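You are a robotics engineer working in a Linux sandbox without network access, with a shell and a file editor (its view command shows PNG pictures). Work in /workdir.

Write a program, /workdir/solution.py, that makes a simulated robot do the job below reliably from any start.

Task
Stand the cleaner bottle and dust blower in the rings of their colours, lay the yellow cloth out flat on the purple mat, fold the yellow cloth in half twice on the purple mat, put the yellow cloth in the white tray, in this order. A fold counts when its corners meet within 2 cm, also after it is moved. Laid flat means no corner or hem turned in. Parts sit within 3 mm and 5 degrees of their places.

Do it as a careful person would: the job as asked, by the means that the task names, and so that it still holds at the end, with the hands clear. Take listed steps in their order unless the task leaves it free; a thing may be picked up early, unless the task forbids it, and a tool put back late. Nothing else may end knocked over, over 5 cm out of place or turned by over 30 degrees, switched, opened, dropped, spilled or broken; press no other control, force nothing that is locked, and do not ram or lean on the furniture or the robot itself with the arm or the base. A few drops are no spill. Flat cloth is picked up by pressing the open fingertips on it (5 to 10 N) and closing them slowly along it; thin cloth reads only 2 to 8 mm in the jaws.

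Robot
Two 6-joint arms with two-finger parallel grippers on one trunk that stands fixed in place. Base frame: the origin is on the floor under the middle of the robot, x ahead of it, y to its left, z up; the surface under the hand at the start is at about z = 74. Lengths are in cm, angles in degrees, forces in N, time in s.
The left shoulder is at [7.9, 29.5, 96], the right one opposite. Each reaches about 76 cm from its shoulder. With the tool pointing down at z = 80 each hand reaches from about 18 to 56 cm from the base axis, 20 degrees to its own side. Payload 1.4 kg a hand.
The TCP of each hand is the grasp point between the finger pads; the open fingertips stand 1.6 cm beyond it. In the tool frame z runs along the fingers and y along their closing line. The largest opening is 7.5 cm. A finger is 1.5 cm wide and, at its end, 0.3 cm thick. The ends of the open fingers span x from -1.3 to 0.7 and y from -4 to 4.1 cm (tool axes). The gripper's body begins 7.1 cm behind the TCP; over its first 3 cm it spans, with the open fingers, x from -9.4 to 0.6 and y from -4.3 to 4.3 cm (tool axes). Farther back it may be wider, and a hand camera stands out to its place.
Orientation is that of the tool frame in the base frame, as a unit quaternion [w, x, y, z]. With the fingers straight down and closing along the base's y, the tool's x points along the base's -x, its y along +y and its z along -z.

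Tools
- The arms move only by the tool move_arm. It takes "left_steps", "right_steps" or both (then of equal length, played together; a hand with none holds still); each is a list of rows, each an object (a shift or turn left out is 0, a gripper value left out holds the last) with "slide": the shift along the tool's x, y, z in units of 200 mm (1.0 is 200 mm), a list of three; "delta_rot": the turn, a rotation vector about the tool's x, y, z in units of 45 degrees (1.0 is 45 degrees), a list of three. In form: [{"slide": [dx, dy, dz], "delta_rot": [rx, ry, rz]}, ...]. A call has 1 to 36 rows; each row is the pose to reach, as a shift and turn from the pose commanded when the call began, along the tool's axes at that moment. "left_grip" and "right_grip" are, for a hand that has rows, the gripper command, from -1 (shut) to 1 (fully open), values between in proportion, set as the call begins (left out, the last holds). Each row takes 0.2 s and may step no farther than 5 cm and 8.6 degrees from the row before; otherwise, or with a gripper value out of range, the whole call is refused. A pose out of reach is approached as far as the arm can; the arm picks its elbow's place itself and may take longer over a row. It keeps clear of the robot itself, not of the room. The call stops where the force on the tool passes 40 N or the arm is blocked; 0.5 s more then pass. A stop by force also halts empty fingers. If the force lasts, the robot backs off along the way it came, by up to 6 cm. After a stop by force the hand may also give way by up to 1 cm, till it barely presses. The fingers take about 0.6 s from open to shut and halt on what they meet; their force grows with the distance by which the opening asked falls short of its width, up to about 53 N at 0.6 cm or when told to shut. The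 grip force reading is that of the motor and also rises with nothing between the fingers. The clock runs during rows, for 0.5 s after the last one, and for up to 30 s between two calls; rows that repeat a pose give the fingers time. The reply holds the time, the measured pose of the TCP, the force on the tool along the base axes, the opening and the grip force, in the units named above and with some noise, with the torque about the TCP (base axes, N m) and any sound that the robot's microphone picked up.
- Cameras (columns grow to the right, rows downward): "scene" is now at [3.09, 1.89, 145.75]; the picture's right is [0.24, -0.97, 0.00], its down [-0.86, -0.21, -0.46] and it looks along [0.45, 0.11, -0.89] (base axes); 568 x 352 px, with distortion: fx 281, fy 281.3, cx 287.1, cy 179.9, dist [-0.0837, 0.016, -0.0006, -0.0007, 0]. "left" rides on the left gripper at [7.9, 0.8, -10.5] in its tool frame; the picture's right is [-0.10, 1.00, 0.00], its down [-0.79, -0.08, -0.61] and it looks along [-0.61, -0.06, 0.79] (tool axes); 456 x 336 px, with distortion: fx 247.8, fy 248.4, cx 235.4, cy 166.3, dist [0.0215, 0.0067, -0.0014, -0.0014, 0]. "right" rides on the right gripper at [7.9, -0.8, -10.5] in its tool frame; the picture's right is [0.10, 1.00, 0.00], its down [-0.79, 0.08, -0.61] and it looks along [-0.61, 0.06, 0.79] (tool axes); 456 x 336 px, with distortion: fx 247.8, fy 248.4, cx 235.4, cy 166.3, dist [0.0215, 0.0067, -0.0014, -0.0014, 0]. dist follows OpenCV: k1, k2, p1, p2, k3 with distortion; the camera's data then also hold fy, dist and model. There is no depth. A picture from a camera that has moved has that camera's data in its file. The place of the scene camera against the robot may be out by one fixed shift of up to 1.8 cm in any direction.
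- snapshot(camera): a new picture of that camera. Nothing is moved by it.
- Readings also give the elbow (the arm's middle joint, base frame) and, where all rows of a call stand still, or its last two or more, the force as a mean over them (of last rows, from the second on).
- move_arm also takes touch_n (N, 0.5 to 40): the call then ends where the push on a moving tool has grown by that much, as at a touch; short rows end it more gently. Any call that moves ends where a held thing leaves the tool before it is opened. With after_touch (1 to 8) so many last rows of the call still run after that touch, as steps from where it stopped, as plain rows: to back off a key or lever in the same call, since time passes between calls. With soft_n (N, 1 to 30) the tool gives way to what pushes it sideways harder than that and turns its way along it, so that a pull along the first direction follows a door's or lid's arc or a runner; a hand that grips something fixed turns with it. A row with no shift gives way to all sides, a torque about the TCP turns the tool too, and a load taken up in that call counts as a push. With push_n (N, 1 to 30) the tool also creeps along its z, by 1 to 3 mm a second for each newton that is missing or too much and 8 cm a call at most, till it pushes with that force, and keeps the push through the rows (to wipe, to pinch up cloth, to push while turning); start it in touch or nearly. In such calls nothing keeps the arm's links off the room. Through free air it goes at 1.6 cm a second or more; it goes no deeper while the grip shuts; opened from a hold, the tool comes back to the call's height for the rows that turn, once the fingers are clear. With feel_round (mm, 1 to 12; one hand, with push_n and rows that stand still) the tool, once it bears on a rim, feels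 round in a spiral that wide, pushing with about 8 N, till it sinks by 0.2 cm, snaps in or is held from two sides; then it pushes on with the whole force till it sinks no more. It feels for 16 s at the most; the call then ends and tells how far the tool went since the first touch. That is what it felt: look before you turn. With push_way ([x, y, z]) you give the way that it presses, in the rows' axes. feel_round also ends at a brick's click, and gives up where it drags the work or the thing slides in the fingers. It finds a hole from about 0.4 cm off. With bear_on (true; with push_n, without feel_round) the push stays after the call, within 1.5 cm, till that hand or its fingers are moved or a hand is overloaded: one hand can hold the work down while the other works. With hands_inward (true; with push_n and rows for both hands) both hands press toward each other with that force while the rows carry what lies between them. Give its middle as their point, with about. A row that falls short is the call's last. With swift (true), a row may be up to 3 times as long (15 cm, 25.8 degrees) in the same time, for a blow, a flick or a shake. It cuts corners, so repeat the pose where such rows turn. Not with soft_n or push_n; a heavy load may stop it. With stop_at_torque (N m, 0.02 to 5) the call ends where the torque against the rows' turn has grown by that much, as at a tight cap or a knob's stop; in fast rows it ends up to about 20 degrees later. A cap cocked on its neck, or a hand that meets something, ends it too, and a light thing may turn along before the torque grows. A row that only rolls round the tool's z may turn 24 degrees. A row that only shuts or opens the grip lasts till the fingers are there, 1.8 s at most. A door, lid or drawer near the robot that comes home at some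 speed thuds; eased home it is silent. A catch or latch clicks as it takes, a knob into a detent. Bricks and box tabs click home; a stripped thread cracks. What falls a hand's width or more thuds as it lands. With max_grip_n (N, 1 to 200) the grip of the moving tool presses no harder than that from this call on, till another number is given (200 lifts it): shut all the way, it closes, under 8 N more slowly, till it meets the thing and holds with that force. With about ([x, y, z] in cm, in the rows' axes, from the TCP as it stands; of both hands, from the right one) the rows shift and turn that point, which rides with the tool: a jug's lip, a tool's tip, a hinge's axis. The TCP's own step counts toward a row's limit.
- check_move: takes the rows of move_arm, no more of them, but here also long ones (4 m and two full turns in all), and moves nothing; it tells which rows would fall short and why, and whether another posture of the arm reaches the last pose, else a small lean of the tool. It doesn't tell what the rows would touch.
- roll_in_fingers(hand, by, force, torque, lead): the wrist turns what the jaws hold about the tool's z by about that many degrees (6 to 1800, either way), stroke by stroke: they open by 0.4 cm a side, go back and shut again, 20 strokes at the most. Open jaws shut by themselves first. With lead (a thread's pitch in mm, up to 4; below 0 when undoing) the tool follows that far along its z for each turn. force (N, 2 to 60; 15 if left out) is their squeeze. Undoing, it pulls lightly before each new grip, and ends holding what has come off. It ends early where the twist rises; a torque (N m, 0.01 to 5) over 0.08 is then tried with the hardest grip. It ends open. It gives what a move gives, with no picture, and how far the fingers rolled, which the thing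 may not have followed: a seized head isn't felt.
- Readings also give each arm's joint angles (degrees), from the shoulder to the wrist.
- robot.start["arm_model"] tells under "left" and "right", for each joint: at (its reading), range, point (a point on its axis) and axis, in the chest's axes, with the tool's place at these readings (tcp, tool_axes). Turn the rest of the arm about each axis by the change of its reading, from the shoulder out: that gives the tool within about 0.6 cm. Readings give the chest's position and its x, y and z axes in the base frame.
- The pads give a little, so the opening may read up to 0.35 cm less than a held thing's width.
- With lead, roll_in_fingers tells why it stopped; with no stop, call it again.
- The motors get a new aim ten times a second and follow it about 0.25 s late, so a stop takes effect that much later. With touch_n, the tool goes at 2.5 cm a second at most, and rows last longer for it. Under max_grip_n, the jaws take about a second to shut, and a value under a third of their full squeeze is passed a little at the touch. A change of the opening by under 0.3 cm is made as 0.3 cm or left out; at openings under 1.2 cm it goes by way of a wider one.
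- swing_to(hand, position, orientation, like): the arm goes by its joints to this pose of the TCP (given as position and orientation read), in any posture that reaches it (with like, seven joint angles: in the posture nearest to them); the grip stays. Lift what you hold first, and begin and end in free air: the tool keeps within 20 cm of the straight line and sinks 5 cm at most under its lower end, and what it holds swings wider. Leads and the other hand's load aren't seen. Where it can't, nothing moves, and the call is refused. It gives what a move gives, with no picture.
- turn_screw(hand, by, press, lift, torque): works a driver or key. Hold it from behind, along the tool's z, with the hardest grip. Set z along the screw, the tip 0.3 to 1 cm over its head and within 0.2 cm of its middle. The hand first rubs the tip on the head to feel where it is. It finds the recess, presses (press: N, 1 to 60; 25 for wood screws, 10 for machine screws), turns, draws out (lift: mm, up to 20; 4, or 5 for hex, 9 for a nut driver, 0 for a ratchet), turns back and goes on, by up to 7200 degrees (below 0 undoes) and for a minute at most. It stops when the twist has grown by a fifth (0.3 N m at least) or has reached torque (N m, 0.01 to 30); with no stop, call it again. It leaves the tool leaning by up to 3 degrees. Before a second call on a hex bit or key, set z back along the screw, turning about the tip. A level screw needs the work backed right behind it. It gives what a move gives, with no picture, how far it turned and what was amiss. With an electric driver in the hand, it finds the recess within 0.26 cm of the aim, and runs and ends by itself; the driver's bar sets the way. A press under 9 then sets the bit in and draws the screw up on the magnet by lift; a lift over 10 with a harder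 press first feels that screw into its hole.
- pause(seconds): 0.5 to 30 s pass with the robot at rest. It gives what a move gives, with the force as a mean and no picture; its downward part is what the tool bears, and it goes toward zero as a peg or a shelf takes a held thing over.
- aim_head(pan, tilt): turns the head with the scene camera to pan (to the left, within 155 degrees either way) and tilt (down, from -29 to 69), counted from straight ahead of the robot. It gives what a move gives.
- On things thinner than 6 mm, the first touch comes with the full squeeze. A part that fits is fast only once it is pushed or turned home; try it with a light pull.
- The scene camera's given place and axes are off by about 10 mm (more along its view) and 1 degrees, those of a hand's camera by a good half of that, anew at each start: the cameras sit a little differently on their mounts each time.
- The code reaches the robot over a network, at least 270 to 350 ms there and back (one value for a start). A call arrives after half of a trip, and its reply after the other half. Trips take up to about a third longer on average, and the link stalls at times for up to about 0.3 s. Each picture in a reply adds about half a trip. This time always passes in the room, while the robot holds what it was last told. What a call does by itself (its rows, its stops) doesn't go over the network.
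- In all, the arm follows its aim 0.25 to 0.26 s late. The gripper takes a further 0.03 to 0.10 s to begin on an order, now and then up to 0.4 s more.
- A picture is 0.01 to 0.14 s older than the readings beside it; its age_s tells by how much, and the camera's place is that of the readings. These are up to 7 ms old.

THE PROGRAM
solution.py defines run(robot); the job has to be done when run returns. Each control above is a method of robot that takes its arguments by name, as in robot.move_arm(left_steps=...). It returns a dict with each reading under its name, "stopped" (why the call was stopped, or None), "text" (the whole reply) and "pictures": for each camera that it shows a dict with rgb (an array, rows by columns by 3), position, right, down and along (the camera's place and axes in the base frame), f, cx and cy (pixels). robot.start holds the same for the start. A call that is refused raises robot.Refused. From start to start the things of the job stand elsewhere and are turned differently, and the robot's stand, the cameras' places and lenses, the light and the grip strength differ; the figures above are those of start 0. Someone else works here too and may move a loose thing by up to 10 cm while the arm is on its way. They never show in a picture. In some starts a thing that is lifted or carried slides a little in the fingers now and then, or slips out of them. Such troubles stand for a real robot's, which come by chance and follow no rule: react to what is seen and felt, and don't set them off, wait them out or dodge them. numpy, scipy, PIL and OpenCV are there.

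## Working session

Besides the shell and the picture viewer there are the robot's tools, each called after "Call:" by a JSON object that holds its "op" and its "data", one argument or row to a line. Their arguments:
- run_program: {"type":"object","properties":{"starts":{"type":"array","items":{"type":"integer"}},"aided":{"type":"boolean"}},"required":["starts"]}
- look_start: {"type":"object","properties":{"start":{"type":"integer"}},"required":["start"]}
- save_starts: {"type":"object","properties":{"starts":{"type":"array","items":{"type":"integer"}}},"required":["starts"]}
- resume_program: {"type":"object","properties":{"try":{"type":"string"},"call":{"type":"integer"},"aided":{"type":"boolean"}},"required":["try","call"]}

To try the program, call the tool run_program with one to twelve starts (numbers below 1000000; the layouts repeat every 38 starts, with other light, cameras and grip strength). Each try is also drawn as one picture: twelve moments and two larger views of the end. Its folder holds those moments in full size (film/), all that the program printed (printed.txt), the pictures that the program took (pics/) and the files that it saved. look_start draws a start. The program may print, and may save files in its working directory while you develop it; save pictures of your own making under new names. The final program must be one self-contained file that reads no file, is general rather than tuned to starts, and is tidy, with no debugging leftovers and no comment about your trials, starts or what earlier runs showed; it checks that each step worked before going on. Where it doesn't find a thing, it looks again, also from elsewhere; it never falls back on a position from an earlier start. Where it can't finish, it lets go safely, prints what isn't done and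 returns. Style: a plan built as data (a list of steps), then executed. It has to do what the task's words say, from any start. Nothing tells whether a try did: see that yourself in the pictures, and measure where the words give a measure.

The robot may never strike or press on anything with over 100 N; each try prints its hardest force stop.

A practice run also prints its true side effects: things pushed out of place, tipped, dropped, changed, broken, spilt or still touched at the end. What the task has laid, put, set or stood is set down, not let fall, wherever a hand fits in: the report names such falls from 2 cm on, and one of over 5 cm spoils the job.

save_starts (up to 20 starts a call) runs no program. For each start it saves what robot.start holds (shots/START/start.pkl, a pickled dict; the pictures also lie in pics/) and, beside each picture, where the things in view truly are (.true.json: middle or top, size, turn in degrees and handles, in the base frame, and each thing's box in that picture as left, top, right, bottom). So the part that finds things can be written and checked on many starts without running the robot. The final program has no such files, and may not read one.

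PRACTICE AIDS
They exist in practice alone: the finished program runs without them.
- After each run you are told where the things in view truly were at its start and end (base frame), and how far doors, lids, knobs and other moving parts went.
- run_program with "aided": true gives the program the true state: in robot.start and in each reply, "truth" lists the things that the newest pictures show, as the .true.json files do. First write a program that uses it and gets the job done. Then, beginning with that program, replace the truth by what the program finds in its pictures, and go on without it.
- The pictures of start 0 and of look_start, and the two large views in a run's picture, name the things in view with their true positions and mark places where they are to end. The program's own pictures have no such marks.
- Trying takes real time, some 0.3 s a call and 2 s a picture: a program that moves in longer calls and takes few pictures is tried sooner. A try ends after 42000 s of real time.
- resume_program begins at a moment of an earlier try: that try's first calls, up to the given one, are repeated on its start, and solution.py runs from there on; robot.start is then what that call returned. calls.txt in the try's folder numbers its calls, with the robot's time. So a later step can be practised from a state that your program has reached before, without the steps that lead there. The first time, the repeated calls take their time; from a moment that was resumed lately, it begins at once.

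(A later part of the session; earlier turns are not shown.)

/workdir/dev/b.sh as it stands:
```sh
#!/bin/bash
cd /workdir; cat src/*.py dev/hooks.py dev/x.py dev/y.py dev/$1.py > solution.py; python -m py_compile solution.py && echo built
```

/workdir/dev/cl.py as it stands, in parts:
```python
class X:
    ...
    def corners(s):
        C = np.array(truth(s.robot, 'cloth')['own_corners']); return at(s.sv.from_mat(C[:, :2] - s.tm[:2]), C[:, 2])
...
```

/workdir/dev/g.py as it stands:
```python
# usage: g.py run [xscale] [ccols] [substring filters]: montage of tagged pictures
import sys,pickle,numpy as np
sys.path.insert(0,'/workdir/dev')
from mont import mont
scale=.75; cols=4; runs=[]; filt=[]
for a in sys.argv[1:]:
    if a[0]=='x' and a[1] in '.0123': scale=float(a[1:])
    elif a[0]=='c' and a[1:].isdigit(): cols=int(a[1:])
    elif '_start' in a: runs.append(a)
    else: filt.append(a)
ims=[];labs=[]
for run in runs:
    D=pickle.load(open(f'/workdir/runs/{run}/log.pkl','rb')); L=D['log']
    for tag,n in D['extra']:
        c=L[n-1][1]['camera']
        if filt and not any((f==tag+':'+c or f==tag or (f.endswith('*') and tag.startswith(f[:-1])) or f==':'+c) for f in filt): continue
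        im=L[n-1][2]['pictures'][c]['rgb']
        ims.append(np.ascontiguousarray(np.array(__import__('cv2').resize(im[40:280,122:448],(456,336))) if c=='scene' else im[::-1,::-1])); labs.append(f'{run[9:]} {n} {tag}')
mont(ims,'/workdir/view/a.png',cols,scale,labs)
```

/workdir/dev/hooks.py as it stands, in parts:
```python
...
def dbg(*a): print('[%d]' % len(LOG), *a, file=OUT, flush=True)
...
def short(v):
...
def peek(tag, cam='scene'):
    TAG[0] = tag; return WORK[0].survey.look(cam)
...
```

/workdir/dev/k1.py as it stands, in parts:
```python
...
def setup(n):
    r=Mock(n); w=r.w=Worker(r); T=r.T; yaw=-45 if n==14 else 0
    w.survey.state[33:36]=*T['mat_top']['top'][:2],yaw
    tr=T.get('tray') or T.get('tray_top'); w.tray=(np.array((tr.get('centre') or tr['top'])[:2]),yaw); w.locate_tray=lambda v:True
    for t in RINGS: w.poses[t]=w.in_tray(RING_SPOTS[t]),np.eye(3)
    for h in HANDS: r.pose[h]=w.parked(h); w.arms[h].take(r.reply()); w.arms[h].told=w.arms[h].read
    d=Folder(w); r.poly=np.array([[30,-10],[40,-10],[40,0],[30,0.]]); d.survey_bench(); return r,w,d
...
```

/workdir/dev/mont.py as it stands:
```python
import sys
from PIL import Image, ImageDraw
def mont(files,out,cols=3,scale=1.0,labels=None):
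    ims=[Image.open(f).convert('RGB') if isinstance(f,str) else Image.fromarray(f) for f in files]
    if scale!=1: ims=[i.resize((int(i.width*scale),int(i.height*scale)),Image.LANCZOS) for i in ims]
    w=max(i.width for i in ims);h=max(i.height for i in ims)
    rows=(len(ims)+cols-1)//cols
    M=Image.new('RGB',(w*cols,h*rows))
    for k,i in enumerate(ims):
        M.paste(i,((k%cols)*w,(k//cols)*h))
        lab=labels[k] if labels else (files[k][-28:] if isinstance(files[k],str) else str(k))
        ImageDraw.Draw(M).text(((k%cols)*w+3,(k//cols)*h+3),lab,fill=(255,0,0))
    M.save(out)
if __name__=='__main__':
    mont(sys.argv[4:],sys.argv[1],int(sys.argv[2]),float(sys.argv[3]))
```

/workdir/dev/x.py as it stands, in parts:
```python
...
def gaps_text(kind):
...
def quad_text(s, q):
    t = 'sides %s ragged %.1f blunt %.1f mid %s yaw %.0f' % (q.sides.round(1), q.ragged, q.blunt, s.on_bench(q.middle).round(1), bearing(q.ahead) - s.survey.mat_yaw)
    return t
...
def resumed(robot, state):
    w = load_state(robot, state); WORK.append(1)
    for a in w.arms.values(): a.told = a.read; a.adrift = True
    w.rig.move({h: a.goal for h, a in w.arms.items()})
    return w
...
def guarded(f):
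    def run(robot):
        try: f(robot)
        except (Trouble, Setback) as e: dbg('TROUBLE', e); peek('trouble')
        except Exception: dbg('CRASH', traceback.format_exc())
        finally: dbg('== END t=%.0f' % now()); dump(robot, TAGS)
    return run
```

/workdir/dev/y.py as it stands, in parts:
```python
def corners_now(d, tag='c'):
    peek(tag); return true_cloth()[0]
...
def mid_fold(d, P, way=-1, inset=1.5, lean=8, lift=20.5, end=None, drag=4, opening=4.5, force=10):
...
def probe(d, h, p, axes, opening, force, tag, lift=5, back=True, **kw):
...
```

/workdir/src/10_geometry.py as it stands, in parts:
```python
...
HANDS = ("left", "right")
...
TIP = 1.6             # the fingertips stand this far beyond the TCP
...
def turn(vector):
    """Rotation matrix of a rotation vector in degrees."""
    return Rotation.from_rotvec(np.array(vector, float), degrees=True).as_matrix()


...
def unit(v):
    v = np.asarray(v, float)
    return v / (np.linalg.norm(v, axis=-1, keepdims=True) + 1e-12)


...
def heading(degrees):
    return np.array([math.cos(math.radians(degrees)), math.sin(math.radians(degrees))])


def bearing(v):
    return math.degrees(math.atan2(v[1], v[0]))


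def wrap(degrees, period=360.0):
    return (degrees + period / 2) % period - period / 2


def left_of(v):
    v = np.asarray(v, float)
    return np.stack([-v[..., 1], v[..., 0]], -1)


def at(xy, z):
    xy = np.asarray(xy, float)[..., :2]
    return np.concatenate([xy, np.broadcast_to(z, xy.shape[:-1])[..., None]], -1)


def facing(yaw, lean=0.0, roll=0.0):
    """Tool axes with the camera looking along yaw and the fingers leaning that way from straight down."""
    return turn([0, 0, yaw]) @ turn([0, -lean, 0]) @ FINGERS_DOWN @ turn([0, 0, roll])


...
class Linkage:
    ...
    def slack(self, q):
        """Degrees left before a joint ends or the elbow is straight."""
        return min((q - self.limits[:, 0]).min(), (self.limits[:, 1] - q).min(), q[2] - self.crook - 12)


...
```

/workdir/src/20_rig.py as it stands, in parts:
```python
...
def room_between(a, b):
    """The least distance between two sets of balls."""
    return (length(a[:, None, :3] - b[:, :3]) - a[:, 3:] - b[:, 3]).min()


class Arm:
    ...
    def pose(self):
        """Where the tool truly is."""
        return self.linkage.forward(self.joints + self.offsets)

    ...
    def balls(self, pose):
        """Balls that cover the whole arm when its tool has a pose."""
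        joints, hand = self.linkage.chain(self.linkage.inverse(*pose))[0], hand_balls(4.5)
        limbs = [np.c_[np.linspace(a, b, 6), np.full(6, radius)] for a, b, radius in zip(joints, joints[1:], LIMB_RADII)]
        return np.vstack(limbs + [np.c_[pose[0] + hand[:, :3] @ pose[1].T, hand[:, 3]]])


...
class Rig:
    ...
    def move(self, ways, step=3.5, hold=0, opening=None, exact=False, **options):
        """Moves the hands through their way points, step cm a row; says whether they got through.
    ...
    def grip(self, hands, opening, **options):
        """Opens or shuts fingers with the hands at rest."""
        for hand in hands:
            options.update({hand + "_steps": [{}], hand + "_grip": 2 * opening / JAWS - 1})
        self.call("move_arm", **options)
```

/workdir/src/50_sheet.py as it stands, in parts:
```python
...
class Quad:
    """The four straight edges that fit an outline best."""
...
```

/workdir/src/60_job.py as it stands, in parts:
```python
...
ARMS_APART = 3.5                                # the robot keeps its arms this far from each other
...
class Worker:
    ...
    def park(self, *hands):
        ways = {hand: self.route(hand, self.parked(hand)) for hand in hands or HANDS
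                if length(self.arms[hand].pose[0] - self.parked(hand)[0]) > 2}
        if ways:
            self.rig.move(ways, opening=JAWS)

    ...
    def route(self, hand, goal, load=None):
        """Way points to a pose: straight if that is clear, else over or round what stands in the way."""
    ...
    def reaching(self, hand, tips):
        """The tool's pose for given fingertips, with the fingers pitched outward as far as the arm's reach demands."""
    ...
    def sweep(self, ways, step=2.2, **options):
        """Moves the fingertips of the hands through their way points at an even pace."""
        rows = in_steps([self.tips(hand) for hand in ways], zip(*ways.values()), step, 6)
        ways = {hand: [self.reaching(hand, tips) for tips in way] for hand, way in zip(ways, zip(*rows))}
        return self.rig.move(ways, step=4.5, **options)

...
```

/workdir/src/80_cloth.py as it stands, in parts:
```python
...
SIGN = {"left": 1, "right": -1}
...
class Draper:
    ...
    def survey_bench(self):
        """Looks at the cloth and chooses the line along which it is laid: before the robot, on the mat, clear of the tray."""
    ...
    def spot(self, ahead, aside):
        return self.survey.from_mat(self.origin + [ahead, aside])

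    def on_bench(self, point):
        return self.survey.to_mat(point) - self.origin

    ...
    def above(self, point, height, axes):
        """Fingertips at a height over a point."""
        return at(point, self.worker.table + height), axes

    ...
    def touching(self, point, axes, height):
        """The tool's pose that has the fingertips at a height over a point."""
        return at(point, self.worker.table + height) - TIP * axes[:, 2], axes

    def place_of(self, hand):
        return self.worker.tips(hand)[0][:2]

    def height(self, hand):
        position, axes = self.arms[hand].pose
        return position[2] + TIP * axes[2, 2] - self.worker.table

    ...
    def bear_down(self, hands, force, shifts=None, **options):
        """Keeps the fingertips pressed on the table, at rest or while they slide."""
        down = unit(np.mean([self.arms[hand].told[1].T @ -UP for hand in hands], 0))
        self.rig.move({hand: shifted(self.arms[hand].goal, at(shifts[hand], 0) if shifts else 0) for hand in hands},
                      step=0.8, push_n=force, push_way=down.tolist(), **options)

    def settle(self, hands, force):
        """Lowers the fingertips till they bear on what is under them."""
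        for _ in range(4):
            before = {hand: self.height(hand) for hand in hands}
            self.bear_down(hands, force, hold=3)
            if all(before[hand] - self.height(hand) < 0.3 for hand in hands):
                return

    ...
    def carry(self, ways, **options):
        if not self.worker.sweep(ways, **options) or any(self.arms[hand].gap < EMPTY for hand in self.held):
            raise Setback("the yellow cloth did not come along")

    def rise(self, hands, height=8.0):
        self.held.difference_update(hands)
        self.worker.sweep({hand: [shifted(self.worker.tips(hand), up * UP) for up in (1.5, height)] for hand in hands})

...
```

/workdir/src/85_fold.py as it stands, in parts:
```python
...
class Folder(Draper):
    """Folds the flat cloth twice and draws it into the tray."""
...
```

```bash
cd /workdir && cat > dev/k2.py <<'EOF'
import sys
exec(open('/workdir/dev/k1.py').read().split("if __name__")[0])
r,w,d=setup(int(sys.argv[1]))
print(w.survey.mat_middle,d.spot(0,0),d.near,d.tray_side)
def axes_for(inward,way,lean,roll):
    along=way*left_of(inward)
    return turn(at(left_of(inward),0)*-roll)@facing(bearing(along),lean)
for beta in (0,-20,-45,-70,-90,-110,-135,-160,-180):
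    out=[]
    for c in ((41,0),(45,0)):
        u=heading(beta); v=left_of(u)
        if v[1]<-0.01: v=-v
        opts={}
        for h,s in SIGN.items():
            opts[h]=[]
            for way in (1,-1):
                for lean in (-30,-15,0,15,30,42):
                    ax=axes_for(s*u,way,lean,8)
                    P=[d.touching(d.spot(*c)-s*7.3*u+k*v,ax,z) for k,z in ((0,0),(-12,20),(6,0))]
                    m=min(min(w.arms[h].slack(p)/4 for p in P),3)
                    if m>1: opts[h].append((m,way,lean,[w.arms[h].balls(p) for p in P],wrap(bearing(way*left_of(s*u)))))
        best=[(min(a[0],b[0],*(room_between(x,y)-ARMS_APART for x,y in zip(a[3],b[3])))-0.004*(abs(a[2])+abs(b[2])),a[4],a[2],b[4],b[2]) for a in opts['left'] for b in opts['right']]
        out.append('%5.1f L %4.0f/%3.0f R %4.0f/%3.0f'%max(best) if best else 'none')
    print('%4d'%beta,' | '.join(out))
EOF
python dev/k2.py 0; python dev/g.py 062_start0 x.7 c5 :scene
```

```text
[54.6  8.6] [0.01 4.1 ] 19.990000000000002 29.999999999999996
   0   2.7 L  -90/ 30 R   90/ 42 | none
 -20   2.8 L -110/ 15 R   70/ 30 |   2.8 L -110/ 15 R   70/ 42
 -45   2.9 L   45/  0 R   45/ 30 |   2.9 L   45/  0 R   45/ 30
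 -70   2.9 L   20/  0 R   20/ 15 |   2.9 L   20/  0 R   20/ 30
 -90   3.0 L    0/  0 R    0/  0 |   2.9 L    0/  0 R    0/ 15
-110   2.8 L  -20/ 30 R  -20/ 15 |   2.7 L  -20/ 42 R  -20/ 30
-135   2.8 L  -45/ 42 R  135/  0 |   2.8 L  -45/ 42 R  135/  0
-160   2.8 L  -70/ 42 R  110/ 15 | none
-180 none | none
```

View /workdir/view/a.png

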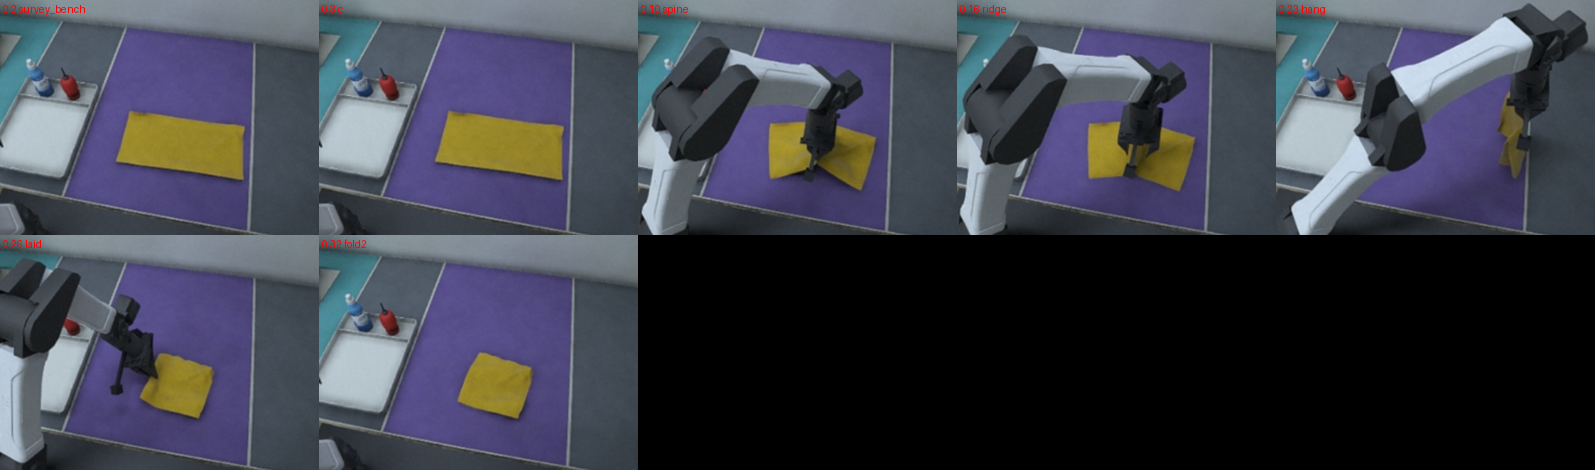

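```bash
cd /workdir && cat >> dev/y.py <<'EOF'
def edge_axes(inward, way, lean, roll):
    return turn(at(left_of(inward), 0) * -roll) @ facing(bearing(way * left_of(inward)), lean)
def pair_choice(d, paths, inward, roll):
    w = d.worker; opts = {}
    for h in HANDS:
        opts[h] = []
        for way in (1, -1):
            for lean in (-25, -12, 0, 10, 20, 30, 40):
                ax = edge_axes(inward[h], way, lean, roll); P = [d.touching(p, ax, z) for p, z in paths[h]]
                m = min(min(w.arms[h].slack(p) / 4 for p in P), 2)
                if m > 0.5: opts[h].append((m, ax, lean, [w.arms[h].balls(p) for p in P]))
    best = [(min(a[0], b[0], *(room_between(x, y) - ARMS_APART for x, y in zip(a[3], b[3]))) - 0.004 * (abs(a[2] - 8) + abs(b[2] - 8)), a[1], b[1], a[2], b[2]) for a in opts['left'] for b in opts['right']]
    best = max(best, key=lambda b: b[0]); dbg('choice %.1f' % best[0], best[3:], [round(wrap(bearing(a[:2, 1]) - 90)) for a in best[1:3]])
    return dict(zip(HANDS, best[1:3]))
def edge_fold(d, ends, v, kind, opening=4, out=0.5, roll=7, force=7, lift=20, ahead=6, drag=4, stretch=0.3, tilt=0, shift=0):
    w = d.worker; u = unit(ends['right'] - ends['left']); inward = {'left': u, 'right': -u}
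    v = left_of(u) * np.sign(left_of(u) @ v)
    points = {h: ends[h] + (opening / 2 - out) * inward[h] + shift * v for h in HANDS}; top = ahead - 17 - drag
    axes = pair_choice(d, {h: [(points[h], 0), (points[h] + (top - 2) * v, lift), (points[h] + ahead * v, 0)] for h in HANDS}, inward, roll)
    d.rig.move({h: w.route(h, d.touching(points[h] - 3 * inward[h], axes[h], 7)) for h in HANDS}, opening=opening, max_grip_n=200)
    d.rig.move({h: d.touching(points[h], axes[h], 2.5) for h in HANDS}, step=1.5, hold=1)
    d.rig.move({h: d.touching(points[h], axes[h], 0.9) for h in HANDS}, step=1.2, exact=True); d.settle(HANDS, force)
    for h in HANDS: peek('down', h); dbg(h, 'off', (d.arms[h].pose[0] + TIP * d.arms[h].pose[1][:, 2])[:2] - points[h], 'h %.2f' % d.height(h))
    d.bear_down(HANDS, force, hold=7, opening=0); d.held.update(HANDS)
    dbg('gaps', [d.arms[h].gap for h in HANDS])
    for h in HANDS: peek('shut', h)
    here = {h: d.place_of(h) for h in HANDS}; hinge = at(left_of(v), 0)
    def st(*S): return {h: [d.above(here[h] + k * v - e / 2 * inward[h], z, turn(hinge * t) @ axes[h]) for k, z, e, t in S] for h in HANDS}
    d.carry(st((0, 3, 0, 0), (0, 10, stretch, 0)), step=1.5); peek('half')
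    d.carry(st((top / 2, lift, stretch, 0), (top - 2, lift, stretch, 0)), step=2, hold=2)
    dbg('hanging', corners_now(d, 'hang').round(1).tolist(), [d.arms[h].gap for h in HANDS])
    for h in HANDS: peek('hang', h)
    d.carry(st((top, 16.5, stretch, 0), (top + 13, 5, stretch, tilt), (ahead - 1, 2.2, stretch, tilt), (ahead, 1.6, 0, tilt)), step=1.6, hold=1)
    corners_now(d, 'laid'); dbg('laid', gaps_text(kind))
    for h in HANDS: peek('laid', h)
    d.rig.grip(HANDS, 3); d.held.clear(); w.sweep(st((ahead, 3.5, 1, tilt), (ahead, 9, 5, 0)))
    for h in HANDS: peek('free', h)
    w.park(); corners_now(d, 'fold%d' % kind); dbg('== FOLD%d' % kind, gaps_text(kind))
EOF
cat > dev/e41.py <<'EOF'
def go(robot):
    w = resumed(robot, '052_start0/stood'); d = Folder(w); q = Quad(d.survey_bench(), 0); dbg(quad_text(d, q), gaps_text(1))
    edge_fold(d, {'left': q.corners[1:3].mean(0), 'right': q.corners[[0, 3]].mean(0)}, q.left, 2)
run = guarded(go)
EOF
dev/b.sh e41
```

```text
built
```

Call:
{"op": "resume_program", "data": {
  "try": "056_start0",
  "call": 167,
  "aided": true
}}

```text
start 0: the program ran to its end; ended at 375 s after 2 calls; force stops 0; side effects: none; picture: runs/067_start0/film.png
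truly, at the start (base frame, cm): blue screen cleaner bottle middle [42.9, 16.1, 81.2], turned -69.0 degrees; red dust blower middle [60.9, 7.5, 80.4], turned 2.0 degrees; yellow cloth middle [43.9, -23.8, 75.8], its own corners [[37.6, -19.3, 74.1], [36.0, -30.8, 74.1], [51.3, -24.1, 74.1], [43.5, -15.6, 74.5]], 25% lying open; purple mat top [54.6, 8.6, 74.0], turned -90.0 degrees; white tray top [36.8, 46.9, 74.4], turned -90.0 degrees; white tray middle [40.6, 46.9, 75.8], turned -90.0 degrees
truly, at the end (base frame, cm): blue screen cleaner bottle middle [53.2, 52.0, 81.6], turned -23.0 degrees; red dust blower middle [53.1, 42.0, 80.8], turned 40.0 degrees; yellow cloth middle [41.7, 3.9, 74.3], its own corners [[49.2, 21.7, 74.6], [49.5, 21.7, 75.7], [50.3, -13.5, 75.2], [50.0, -12.7, 74.1]], 49% lying open; purple mat top [54.6, 8.6, 74.0], turned -90.0 degrees; white tray top [36.8, 46.9, 74.4], turned -90.0 degrees; white tray middle [40.6, 46.9, 75.8], turned -90.0 degrees; red-taped hard disk middle [37.6, 74.8, 79.6], turned -90.0 degrees
```

```bash
cd /workdir && cat runs/067_start0/dbg.txt | cut -c1-220; python dev/g.py 067_start0 x.7 c5
```

```text
[2]   <survey_bench> t=375 open 0.49 top 1.9 (48.3 21.4 0.6) (48.6 21.4 1.7) (48.9 -13.8 1.2) (48.6 -13.0 0.1) sides [ 1.1 35.2  1.4 34.4]
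[2] sides [17.2 35.5 17.6 35.9] ragged 0.4 blunt 0.3 mid [40.7 -0.1] yaw 2 max 1.39  L 1.14 (0.3 -0.0 1.1) R 1.39 (0.3 -0.8 1.1)
[2] CRASH Traceback (most recent call last):
  File "solution.py", line 1976, in run
    try: f(robot)
         ~^^^^^^^
  File "solution.py", line 2086, in go
    edge_fold(d, {'left': q.corners[1:3].mean(0), 'right': q.corners[[0, 3]].mean(0)}, q.left, 2)
    ~~~~~~~~~^^^^^^^^^^^^^^^^^^^^^^^^^^^^^^^^^^^^^^^^^^^^^^^^^^^^^^^^^^^^^^^^^^^^^^^^^^^^^^^^^^^^
  File "solution.py", line 2064, in edge_fold
    axes = pair_choice(d, {h: [(points[h], 0), (points[h] + (top - 2) * v, lift), (points[h] + ahead * v, 0)] for h in HANDS}, inward, roll)
  File "solution.py", line 2058, in pair_choice
    best = max(best, key=lambda b: b[0]); dbg('choice %.1f' % best[0], best[3:], [round(wrap(bearing(a[:2, 1]) - 90)) for a in best[1:3]])
ValueError: max() iterable argument is empty

[2] == END t=375
```

View /workdir/view/a.png

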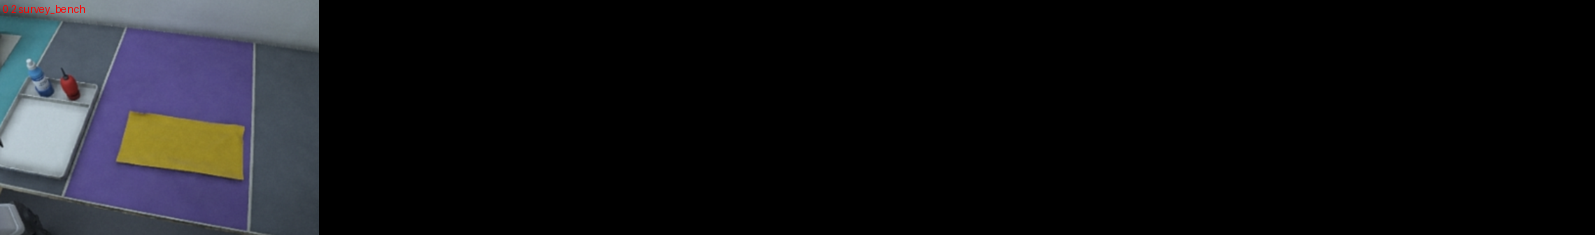

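```bash
cd /workdir && python - <<'EOF'
s=open('dev/y.py').read()
s=s.replace("P = [d.touching(p, ax, z) for p, z in paths[h]]\n","P = [d.touching(paths[h][0][0], ax, 0)] + [w.reaching(h, d.above(p, z, ax)) for p, z in paths[h][1:]]\n")
open('dev/y.py','w').write(s)
EOF
sed -i 's/q.left, 2)/q.left, 2, ahead=10)/' dev/e41.py; dev/b.sh e41
```

```text
built
```

Call:
{"op": "resume_program", "data": {
  "try": "056_start0",
  "call": 167,
  "aided": true
}}

```text
start 0: the program ran to its end; ended at 395 s after 14 calls; force stops 0; side effects: clean cloth is still touched; picture: runs/068_start0/film.png
truly, at the start (base frame, cm): blue screen cleaner bottle middle [42.9, 16.1, 81.2], turned -69.0 degrees; red dust blower middle [60.9, 7.5, 80.4], turned 2.0 degrees; yellow cloth middle [43.9, -23.8, 75.8], its own corners [[37.6, -19.3, 74.1], [36.0, -30.8, 74.1], [51.3, -24.1, 74.1], [43.5, -15.6, 74.5]], 25% lying open; purple mat top [54.6, 8.6, 74.0], turned -90.0 degrees; white tray top [36.8, 46.9, 74.4], turned -90.0 degrees; white tray middle [40.6, 46.9, 75.8], turned -90.0 degrees
truly, at the end (base frame, cm): blue screen cleaner bottle middle [53.2, 52.0, 81.6], turned -23.0 degrees; red dust blower middle [53.1, 42.0, 80.8], turned 40.0 degrees; yellow cloth middle [39.7, 3.8, 76.6], its own corners [[45.5, 20.9, 74.6], [45.7, 20.8, 75.5], [47.2, -13.1, 74.6], [47.0, -12.8, 74.1]], 40% lying open; purple mat top [54.6, 8.6, 74.0], turned -90.0 degrees; white tray top [36.8, 46.9, 74.4], turned -90.0 degrees; white tray middle [40.6, 46.9, 75.8], turned -90.0 degrees
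```

```bash
cd /workdir && cat runs/068_start0/dbg.txt | cut -c1-220; python dev/g.py 068_start0 x.7 c5
```

```text
[2]   <survey_bench> t=375 open 0.49 top 1.9 (48.3 21.4 0.6) (48.6 21.4 1.7) (48.9 -13.8 1.2) (48.6 -13.0 0.1) sides [ 1.1 35.2  1.4 34.4]
[2] sides [17.2 35.5 17.6 35.9] ragged 0.4 blunt 0.3 mid [40.7 -0.1] yaw 2 max 1.39  L 1.14 (0.3 -0.0 1.1) R 1.39 (0.3 -0.8 1.1)
[2] choice 1.9 (30, 20) [-89, 91]
[8] left off [ 0.04 -0.17] h 0.55
[9] right off [0.12 0.02] h 0.31
[10] gaps [0.0, 0.19]
[13]   !! SETBACK the yellow cloth did not come along carry<edge_fold<go<run
[13] TROUBLE the yellow cloth did not come along
[14]   <trouble> t=394 open 0.40 top 10.7 (44.6 20.6 0.6) (44.8 20.5 1.5) (45.8 -13.4 0.6) (45.6 -13.1 0.1) sides [ 0.9 33.9  0.6 33.7]
[14] == END t=394
```

View /workdir/view/a.png

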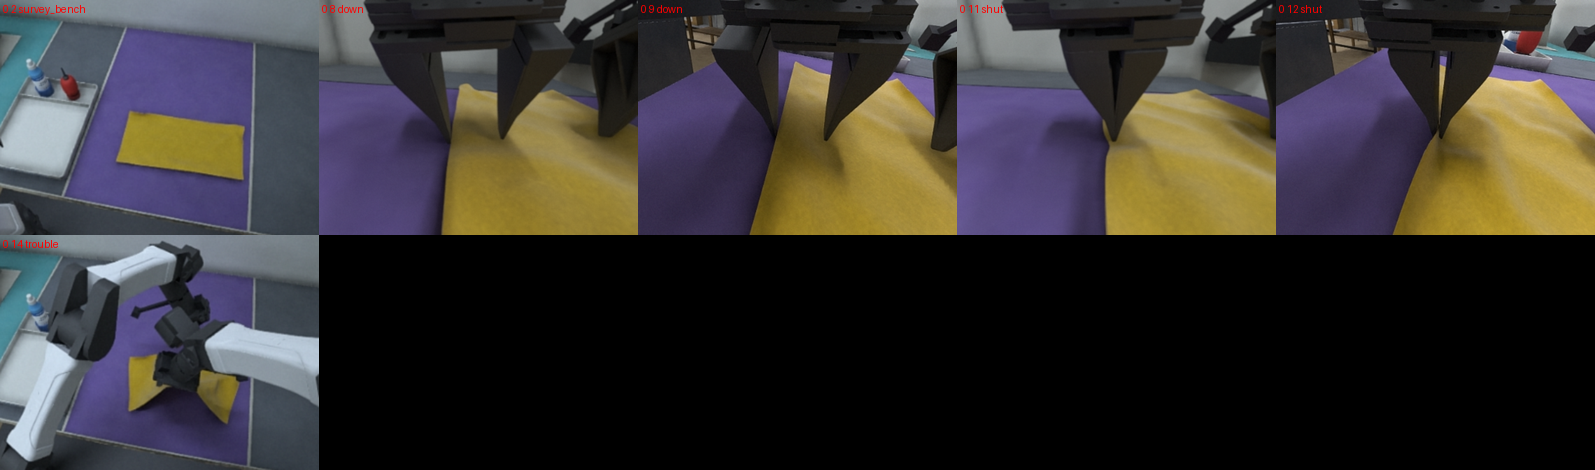

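```bash
cd /workdir && python - <<'EOF'
s=open('dev/y.py').read()
s=s.replace("tilt=0, shift=0):","tilt=0, shift=0, slack=1.8):")
s=s.replace("""    d.bear_down(HANDS, force, hold=7, opening=0); d.held.update(HANDS)
    dbg('gaps'""","""    if slack: d.bear_down(HANDS, force, {h: slack * inward[h] for h in HANDS}, hold=2)
    d.bear_down(HANDS, force, hold=7, opening=0); d.held.update(HANDS)
    dbg('gaps'""")
s+='''
def tent_fold(d, S, N, lift=9, opening=4, tip=1.5, roll=35, top=19.5, drag=4, end=7, lean=5, toward=3, pull=0):
    w, h = d.worker, 'left'; n = unit(N - S); left = left_of(n); axes = facing(bearing(n), lean); side = facing(bearing(-left), 8)
    probe(d, h, S + (opening / 2 - .5) * n, side, opening, 7, 'spine', lift=1.5, back=False); dbg('pinched', gaps_text(1))
    p = d.place_of(h) + toward * n
    w.sweep({h: [d.above(p, lift, side)]}, step=1.5); peek('tent'); peek('tent', h); dbg('tent', gaps_text(1))
    d.rig.grip([h], 3); w.sweep({h: [d.above(p, lift + 4, side)]})
    c = (S + N) / 2 - pull * n
    w.sweep({h: [d.above(c, lift + 3, axes)]}, opening=5); peek('ridge', h); peek('ridge')
    w.sweep({h: [d.above(c, tip, axes)]}, step=1.5, exact=True); peek('around', h)
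    d.rig.grip([h], 0); dbg('ridge gap', d.arms[h].gap); peek('shut', h)
    lay_packet(d, c, n, axes, roll, top, drag, end)
def lay_packet(d, c, n, axes, roll=35, top=19.5, drag=4, end=7):
    w, h = d.worker, 'left'; left = left_of(n)
    e = c + end * left; s = e - (16 + drag) * left
    rolled = lambda a: turn(at(n, 0) * a) @ axes
    w.sweep({h: [d.above(c, 10, axes), d.above((c + s) / 2, top, axes), d.above(s - 2 * left, top, axes)]}, step=2, hold=2); peek('hang'); dbg('hang', gaps_text(2))
    w.sweep({h: [d.above(s, 15, rolled(-roll / 3)), d.above(s + 11 * left, 5, rolled(-roll)), d.above(e - left, 2, rolled(-roll)), d.above(e, 1.2, rolled(-roll))]}, step=1.6, hold=1)
    peek('laid'); dbg('laid', gaps_text(2))
    d.rig.grip([h], 3); w.sweep({h: [d.above(e + 4 * left, 4, rolled(-roll)), d.above(e + 6 * left, 10, axes)]}); peek('free', h); w.park(); peek('fold2'); dbg('== FOLD2', gaps_text(2))
'''
open('dev/y.py','w').write(s)
EOF
cat > dev/e42.py <<'EOF'
def go(robot):
    w = resumed(robot, '018_start0/stood'); d = Folder(w); q = Quad(d.survey_bench(), 0); dbg(quad_text(d, q))
    edge_fold(d, {'left': q.corners[2:].mean(0), 'right': q.corners[:2].mean(0)}, -q.ahead, 1, roll=0, ahead=d.on_bench(q.middle)[0] - 33, lift=20.5, tilt=0)
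    q = Quad(d.survey_bench(), 0); dbg(quad_text(d, q))
    tent_fold(d, q.corners[[0, 3]].mean(0), q.corners[1:3].mean(0))
run = guarded(go)
EOF
dev/b.sh e42
```

```text
built
```

Call:
{"op": "resume_program", "data": {
  "try": "025_start0",
  "call": 169,
  "aided": true
}}

```text
start 0: the program ran to its end; ended at 443 s after 59 calls; force stops 0; side effects: none; picture: runs/069_start0/film.png
truly, at the start (base frame, cm): blue screen cleaner bottle middle [42.9, 16.1, 81.2], turned -69.0 degrees; red dust blower middle [60.9, 7.5, 80.4], turned 2.0 degrees; yellow cloth middle [43.9, -23.8, 75.8], its own corners [[37.6, -19.3, 74.1], [36.0, -30.8, 74.1], [51.3, -24.1, 74.1], [43.5, -15.6, 74.5]], 25% lying open; purple mat top [54.6, 8.6, 74.0], turned -90.0 degrees; white tray top [36.8, 46.9, 74.4], turned -90.0 degrees; white tray middle [40.6, 46.9, 75.8], turned -90.0 degrees
truly, at the end (base frame, cm): blue screen cleaner bottle middle [53.0, 51.9, 81.6], turned -22.0 degrees; red dust blower middle [53.1, 42.1, 80.8], turned 39.0 degrees; yellow cloth middle [39.7, 3.7, 74.7], its own corners [[42.7, 21.3, 74.2], [48.3, 20.4, 74.2], [50.3, -12.7, 74.3], [43.8, -13.6, 74.1]], 47% lying open; purple mat top [54.6, 8.6, 74.0], turned -90.0 degrees; white tray top [36.8, 46.9, 74.4], turned -90.0 degrees; white tray middle [40.6, 46.9, 75.8], turned -90.0 degrees
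```

```bash
cd /workdir && grep -v "  <" runs/069_start0/dbg.txt | cut -c1-220; python dev/g.py 069_start0 x.6 c7
```

```text
[3] sides [35.8 35.3 35.4 36. ] ragged 0.5 blunt 0.4 mid [42.3  0.2] yaw 1
[3] choice 2.0 (10, 10) [0, 0]
[9] left off [0.03 0.06] h 0.04
[10] right off [0.1  0.05] h -0.22
[12] gaps [0.23, 0.13]
[18] hanging [[49.0, 21.1, 9.2], [60.4, 22.4, 8.8], [56.7, -11.9, 3.1], [53.7, -13.3, 5.4]] [0.23, 0.13]
[22] laid max 7.59  L 7.10 (-7.1 0.2 0.0) R 7.59 (-7.4 1.4 1.1)
[30] == FOLD1 max 7.16  L 7.10 (-7.1 0.2 0.0) R 7.16 (-7.0 1.1 1.1)
[31] sides [19.3 34.9 18.1 33. ] ragged 1.0 blunt 1.3 mid [40.6 -0.3] yaw -0
[38] >> spine opening 4 force 7 h 0.21 gap 0.22 0.22
[38] pinched max 7.17  L 6.61 (-6.6 0.5 0.0) R 7.17 (-7.1 0.3 1.0)
[41] tent max 6.60  L 5.67 (-5.6 1.0 0.0) R 6.60 (6.6 0.0 0.1)
[49] ridge gap 0.14
[51]    STOPPED stopped in row 1 (left hand): the held thing left the tool; the commanded pose is now the measured one
[52] hang max 34.92 (3.9 -16.6 0.3) (-3.4 17.5 0.2) (2.2 16.5 0.2) (-2.7 -17.4 0.1)
[54] laid max 34.92 (3.9 -16.6 0.3) (-3.4 17.5 0.2) (2.2 16.5 0.2) (-2.7 -17.4 0.1)
[59] == FOLD2 max 34.92 (3.9 -16.6 0.3) (-3.4 17.5 0.2) (2.2 16.5 0.2) (-2.7 -17.4 0.1)
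[59] == END t=442
```

View /workdir/view/a.png

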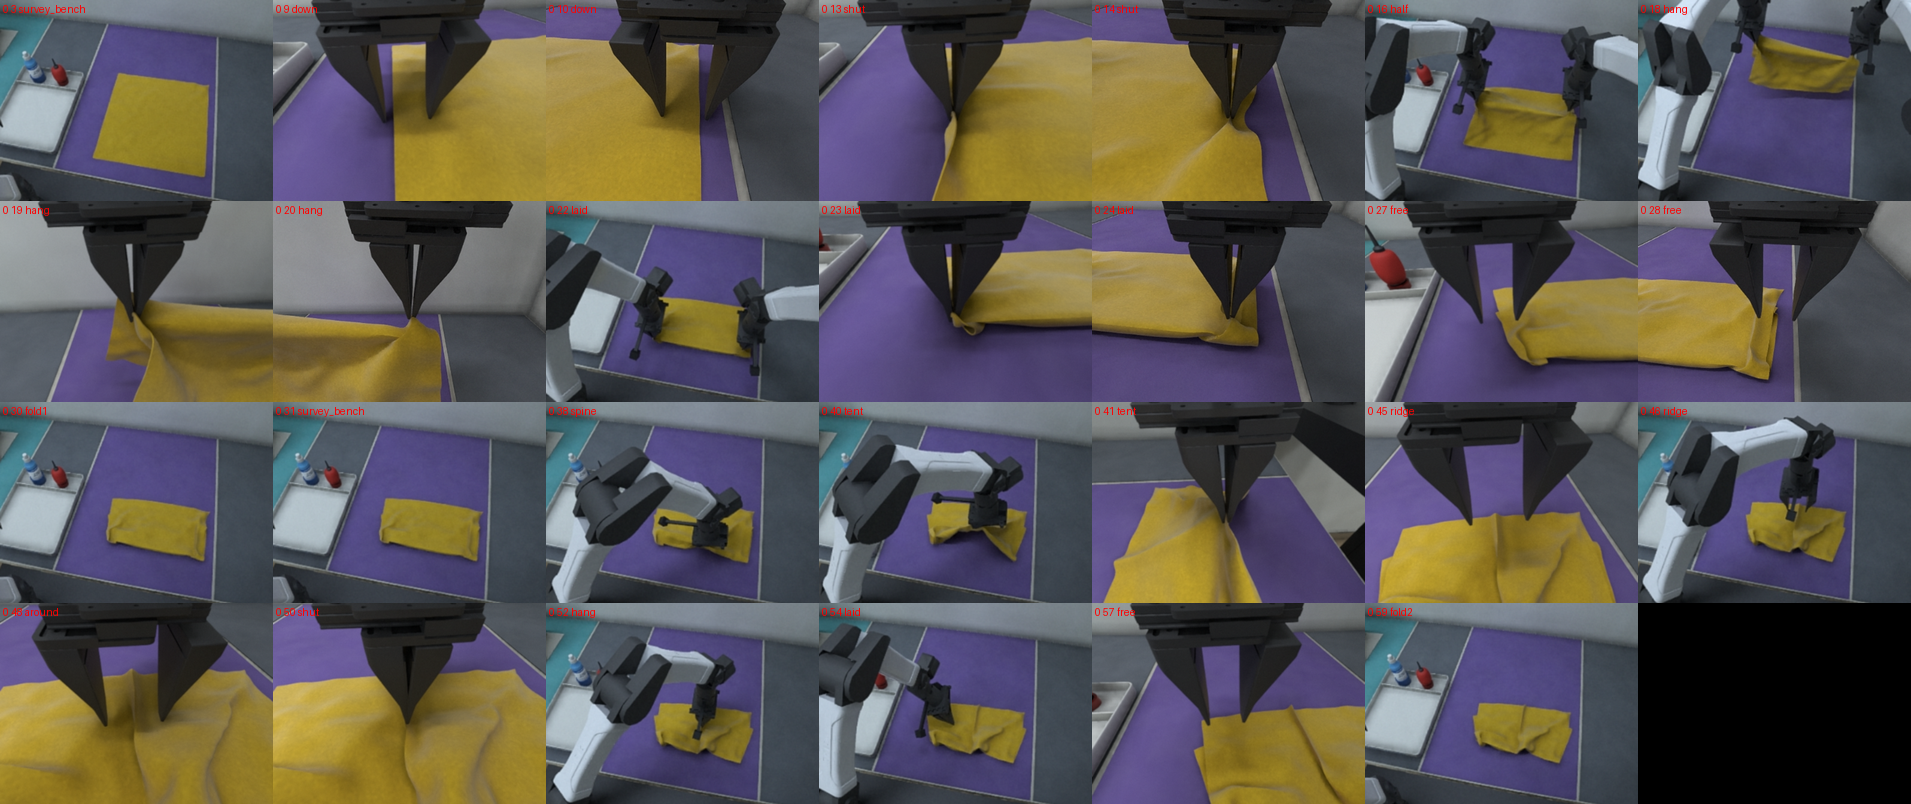

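```bash
cd /workdir && cat >> dev/y.py <<'EOF'
def nudge(d, points, shifts, kind, force=4, opening=3, yaw=None, lean=8, tag='nudge'):
    w = d.worker; axes = {h: facing(d.survey.mat_yaw if yaw is None else yaw, lean) for h in points}
    for h in points: axes[h] = w.reaching(h, d.above(points[h] + shifts[h], 0, axes[h]))[1]
    d.rig.move({h: w.route(h, d.touching(points[h], axes[h], 4)) for h in points}, opening=opening, hold=1)
    d.rig.move({h: d.touching(points[h], axes[h], 1.2) for h in points}, step=1.2, exact=True); d.settle(list(points), force)
    p0 = {h: d.arms[h].pose[0] for h in points}; C0 = corners_now(d, 'pre')
    d.bear_down(list(points), force, shifts, hold=2)
    moved = {h: (d.arms[h].pose[0] - p0[h]) for h in points}
    for h in points: peek(tag, h)
    d.rise(list(points), 5); C1 = corners_now(d, 'post')
    dbg('>>', tag, 'asked', short(shifts), 'moved', short(moved), '\n      corners moved', ' '.join('(%.1f %.1f %.1f)' % tuple(v) for v in C1 - C0), '\n      ', gaps_text(kind))
EOF
cat > dev/e43.py <<'EOF'
def go(robot):
    w = resumed(robot, '018_start0/stood'); d = Folder(w); q = Quad(d.survey_bench(), 0); dbg(quad_text(d, q))
    mid_fold(d, q.corners + 1.5 * q.ahead, way=-1, opening=4, force=7)
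    for amount in (3, 1.5, -2):
        q = Quad(d.survey_bench(), 0); dbg(quad_text(d, q)); peek('strip')
        back = 12.5 if amount < 0 else 7
        P = {'left': q.corners[2] - back * q.ahead - 5 * q.left, 'right': q.corners[1] - back * q.ahead + 5 * q.left}
        nudge(d, P, {h: amount * q.ahead for h in HANDS}, 1)
    q = Quad(d.survey_bench(), 0); dbg(quad_text(d, q))
run = guarded(go)
EOF
dev/b.sh e43
```

```text
built
```

Call:
{"op": "resume_program", "data": {
  "try": "025_start0",
  "call": 169,
  "aided": true
}}

```text
start 0: the program ran to its end; ended at 451 s after 60 calls; force stops 0; side effects: none; picture: runs/070_start0/film.png
truly, at the start (base frame, cm): blue screen cleaner bottle middle [42.9, 16.1, 81.2], turned -69.0 degrees; red dust blower middle [60.9, 7.5, 80.4], turned 2.0 degrees; yellow cloth middle [43.9, -23.8, 75.8], its own corners [[37.6, -19.3, 74.1], [36.0, -30.8, 74.1], [51.3, -24.1, 74.1], [43.5, -15.6, 74.5]], 25% lying open; purple mat top [54.6, 8.6, 74.0], turned -90.0 degrees; white tray top [36.8, 46.9, 74.4], turned -90.0 degrees; white tray middle [40.6, 46.9, 75.8], turned -90.0 degrees
truly, at the end (base frame, cm): blue screen cleaner bottle middle [53.0, 51.9, 81.6], turned -22.0 degrees; red dust blower middle [53.1, 42.1, 80.8], turned 39.0 degrees; yellow cloth middle [42.1, 4.7, 74.3], its own corners [[48.4, 23.5, 74.3], [49.6, 22.1, 74.4], [51.3, -13.0, 74.5], [51.8, -12.0, 74.1]], 50% lying open; purple mat top [54.6, 8.6, 74.0], turned -90.0 degrees; white tray top [36.8, 46.9, 74.4], turned -90.0 degrees; white tray middle [40.6, 46.9, 75.8], turned -90.0 degrees
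```

```bash
cd /workdir && R=$(ls runs | tail -1); echo $R; grep -v "  <" runs/$R/dbg.txt | cut -c1-220; python dev/g.py $R x.9 c4 survey_bench nudge
```

```text
070_start0
[3] sides [35.8 35.3 35.4 36. ] ragged 0.5 blunt 0.4 mid [42.3  0.2] yaw 1
[9] pinch left gap 0.20 far-near -1.70 right gap 0.22 far-near -2.79
[11] hanging [[56.3, 22.5, 3.7], [58.0, 20.8, 5.3], [57.8, -14.3, 5.6], [55.8, -13.1, 2.2]]
[13] laid max 2.71  L 1.52 (-0.2 -1.5 0.1) R 2.71 (-2.3 -1.4 0.3)
[17] == FOLD1 max 2.72  L 1.52 (-0.1 -1.5 0.2) R 2.72 (-2.3 -1.4 0.4)
[18] sides [18.1 36.9 16.  35.4] ragged 0.9 blunt 1.3 mid [40.8  0.5] yaw 4
[30] >> nudge asked {left: [3.   0.16], right: [3.   0.16]} moved {left: [ 1.96  0.28 -0.01], right: [ 2.09 -0.03 -0.01]} 
      corners moved (0.0 0.0 0.0) (1.8 -0.2 -0.2) (1.9 0.4 -0.2) (0.0 0.0 0.0) 
       max 2.41  L 2.41 (-1.7 1.7 0.1) R 1.12 (-0.4 -1.0 0.3)
[32] sides [17.7 36.6 16.8 35.4] ragged 1.1 blunt 1.5 mid [41.1  0.6] yaw 3
[44] >> nudge asked {left: [1.5  0.05], right: [1.5  0.05]} moved {left: [0.43 0.22 0.02], right: [ 0.75 -0.15 -0.02]} 
      corners moved (-0.1 0.0 0.0) (0.1 -0.0 -0.1) (0.3 0.2 0.0) (0.0 0.0 0.0) 
       max 2.48  L 2.48 (-1.8 1.7 0.1) R 0.90 (-0.1 -0.8 0.4)
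[46] sides [18.1 36.5 16.3 35.5] ragged 1.0 blunt 1.4 mid [41.2  0.7] yaw 2
[58] >> nudge asked {left: [-2.   -0.06], right: [-2.   -0.06]} moved {left: [-0.55 -0.18 -0.01], right: [-0.44  0.15  0.04]} 
      corners moved (0.1 -0.0 0.0) (-0.5 0.3 0.2) (-0.4 -0.2 0.0) (0.0 0.0 0.0) 
       max 1.85  L 1.85 (1.2 -1.4 0.1) R 1.19 (-0.5 -1.0 0.4)
[60] sides [17.6 36.5 17.2 35.4] ragged 0.9 blunt 1.2 mid [40.9  0.6] yaw 4
[60] == END t=451
```

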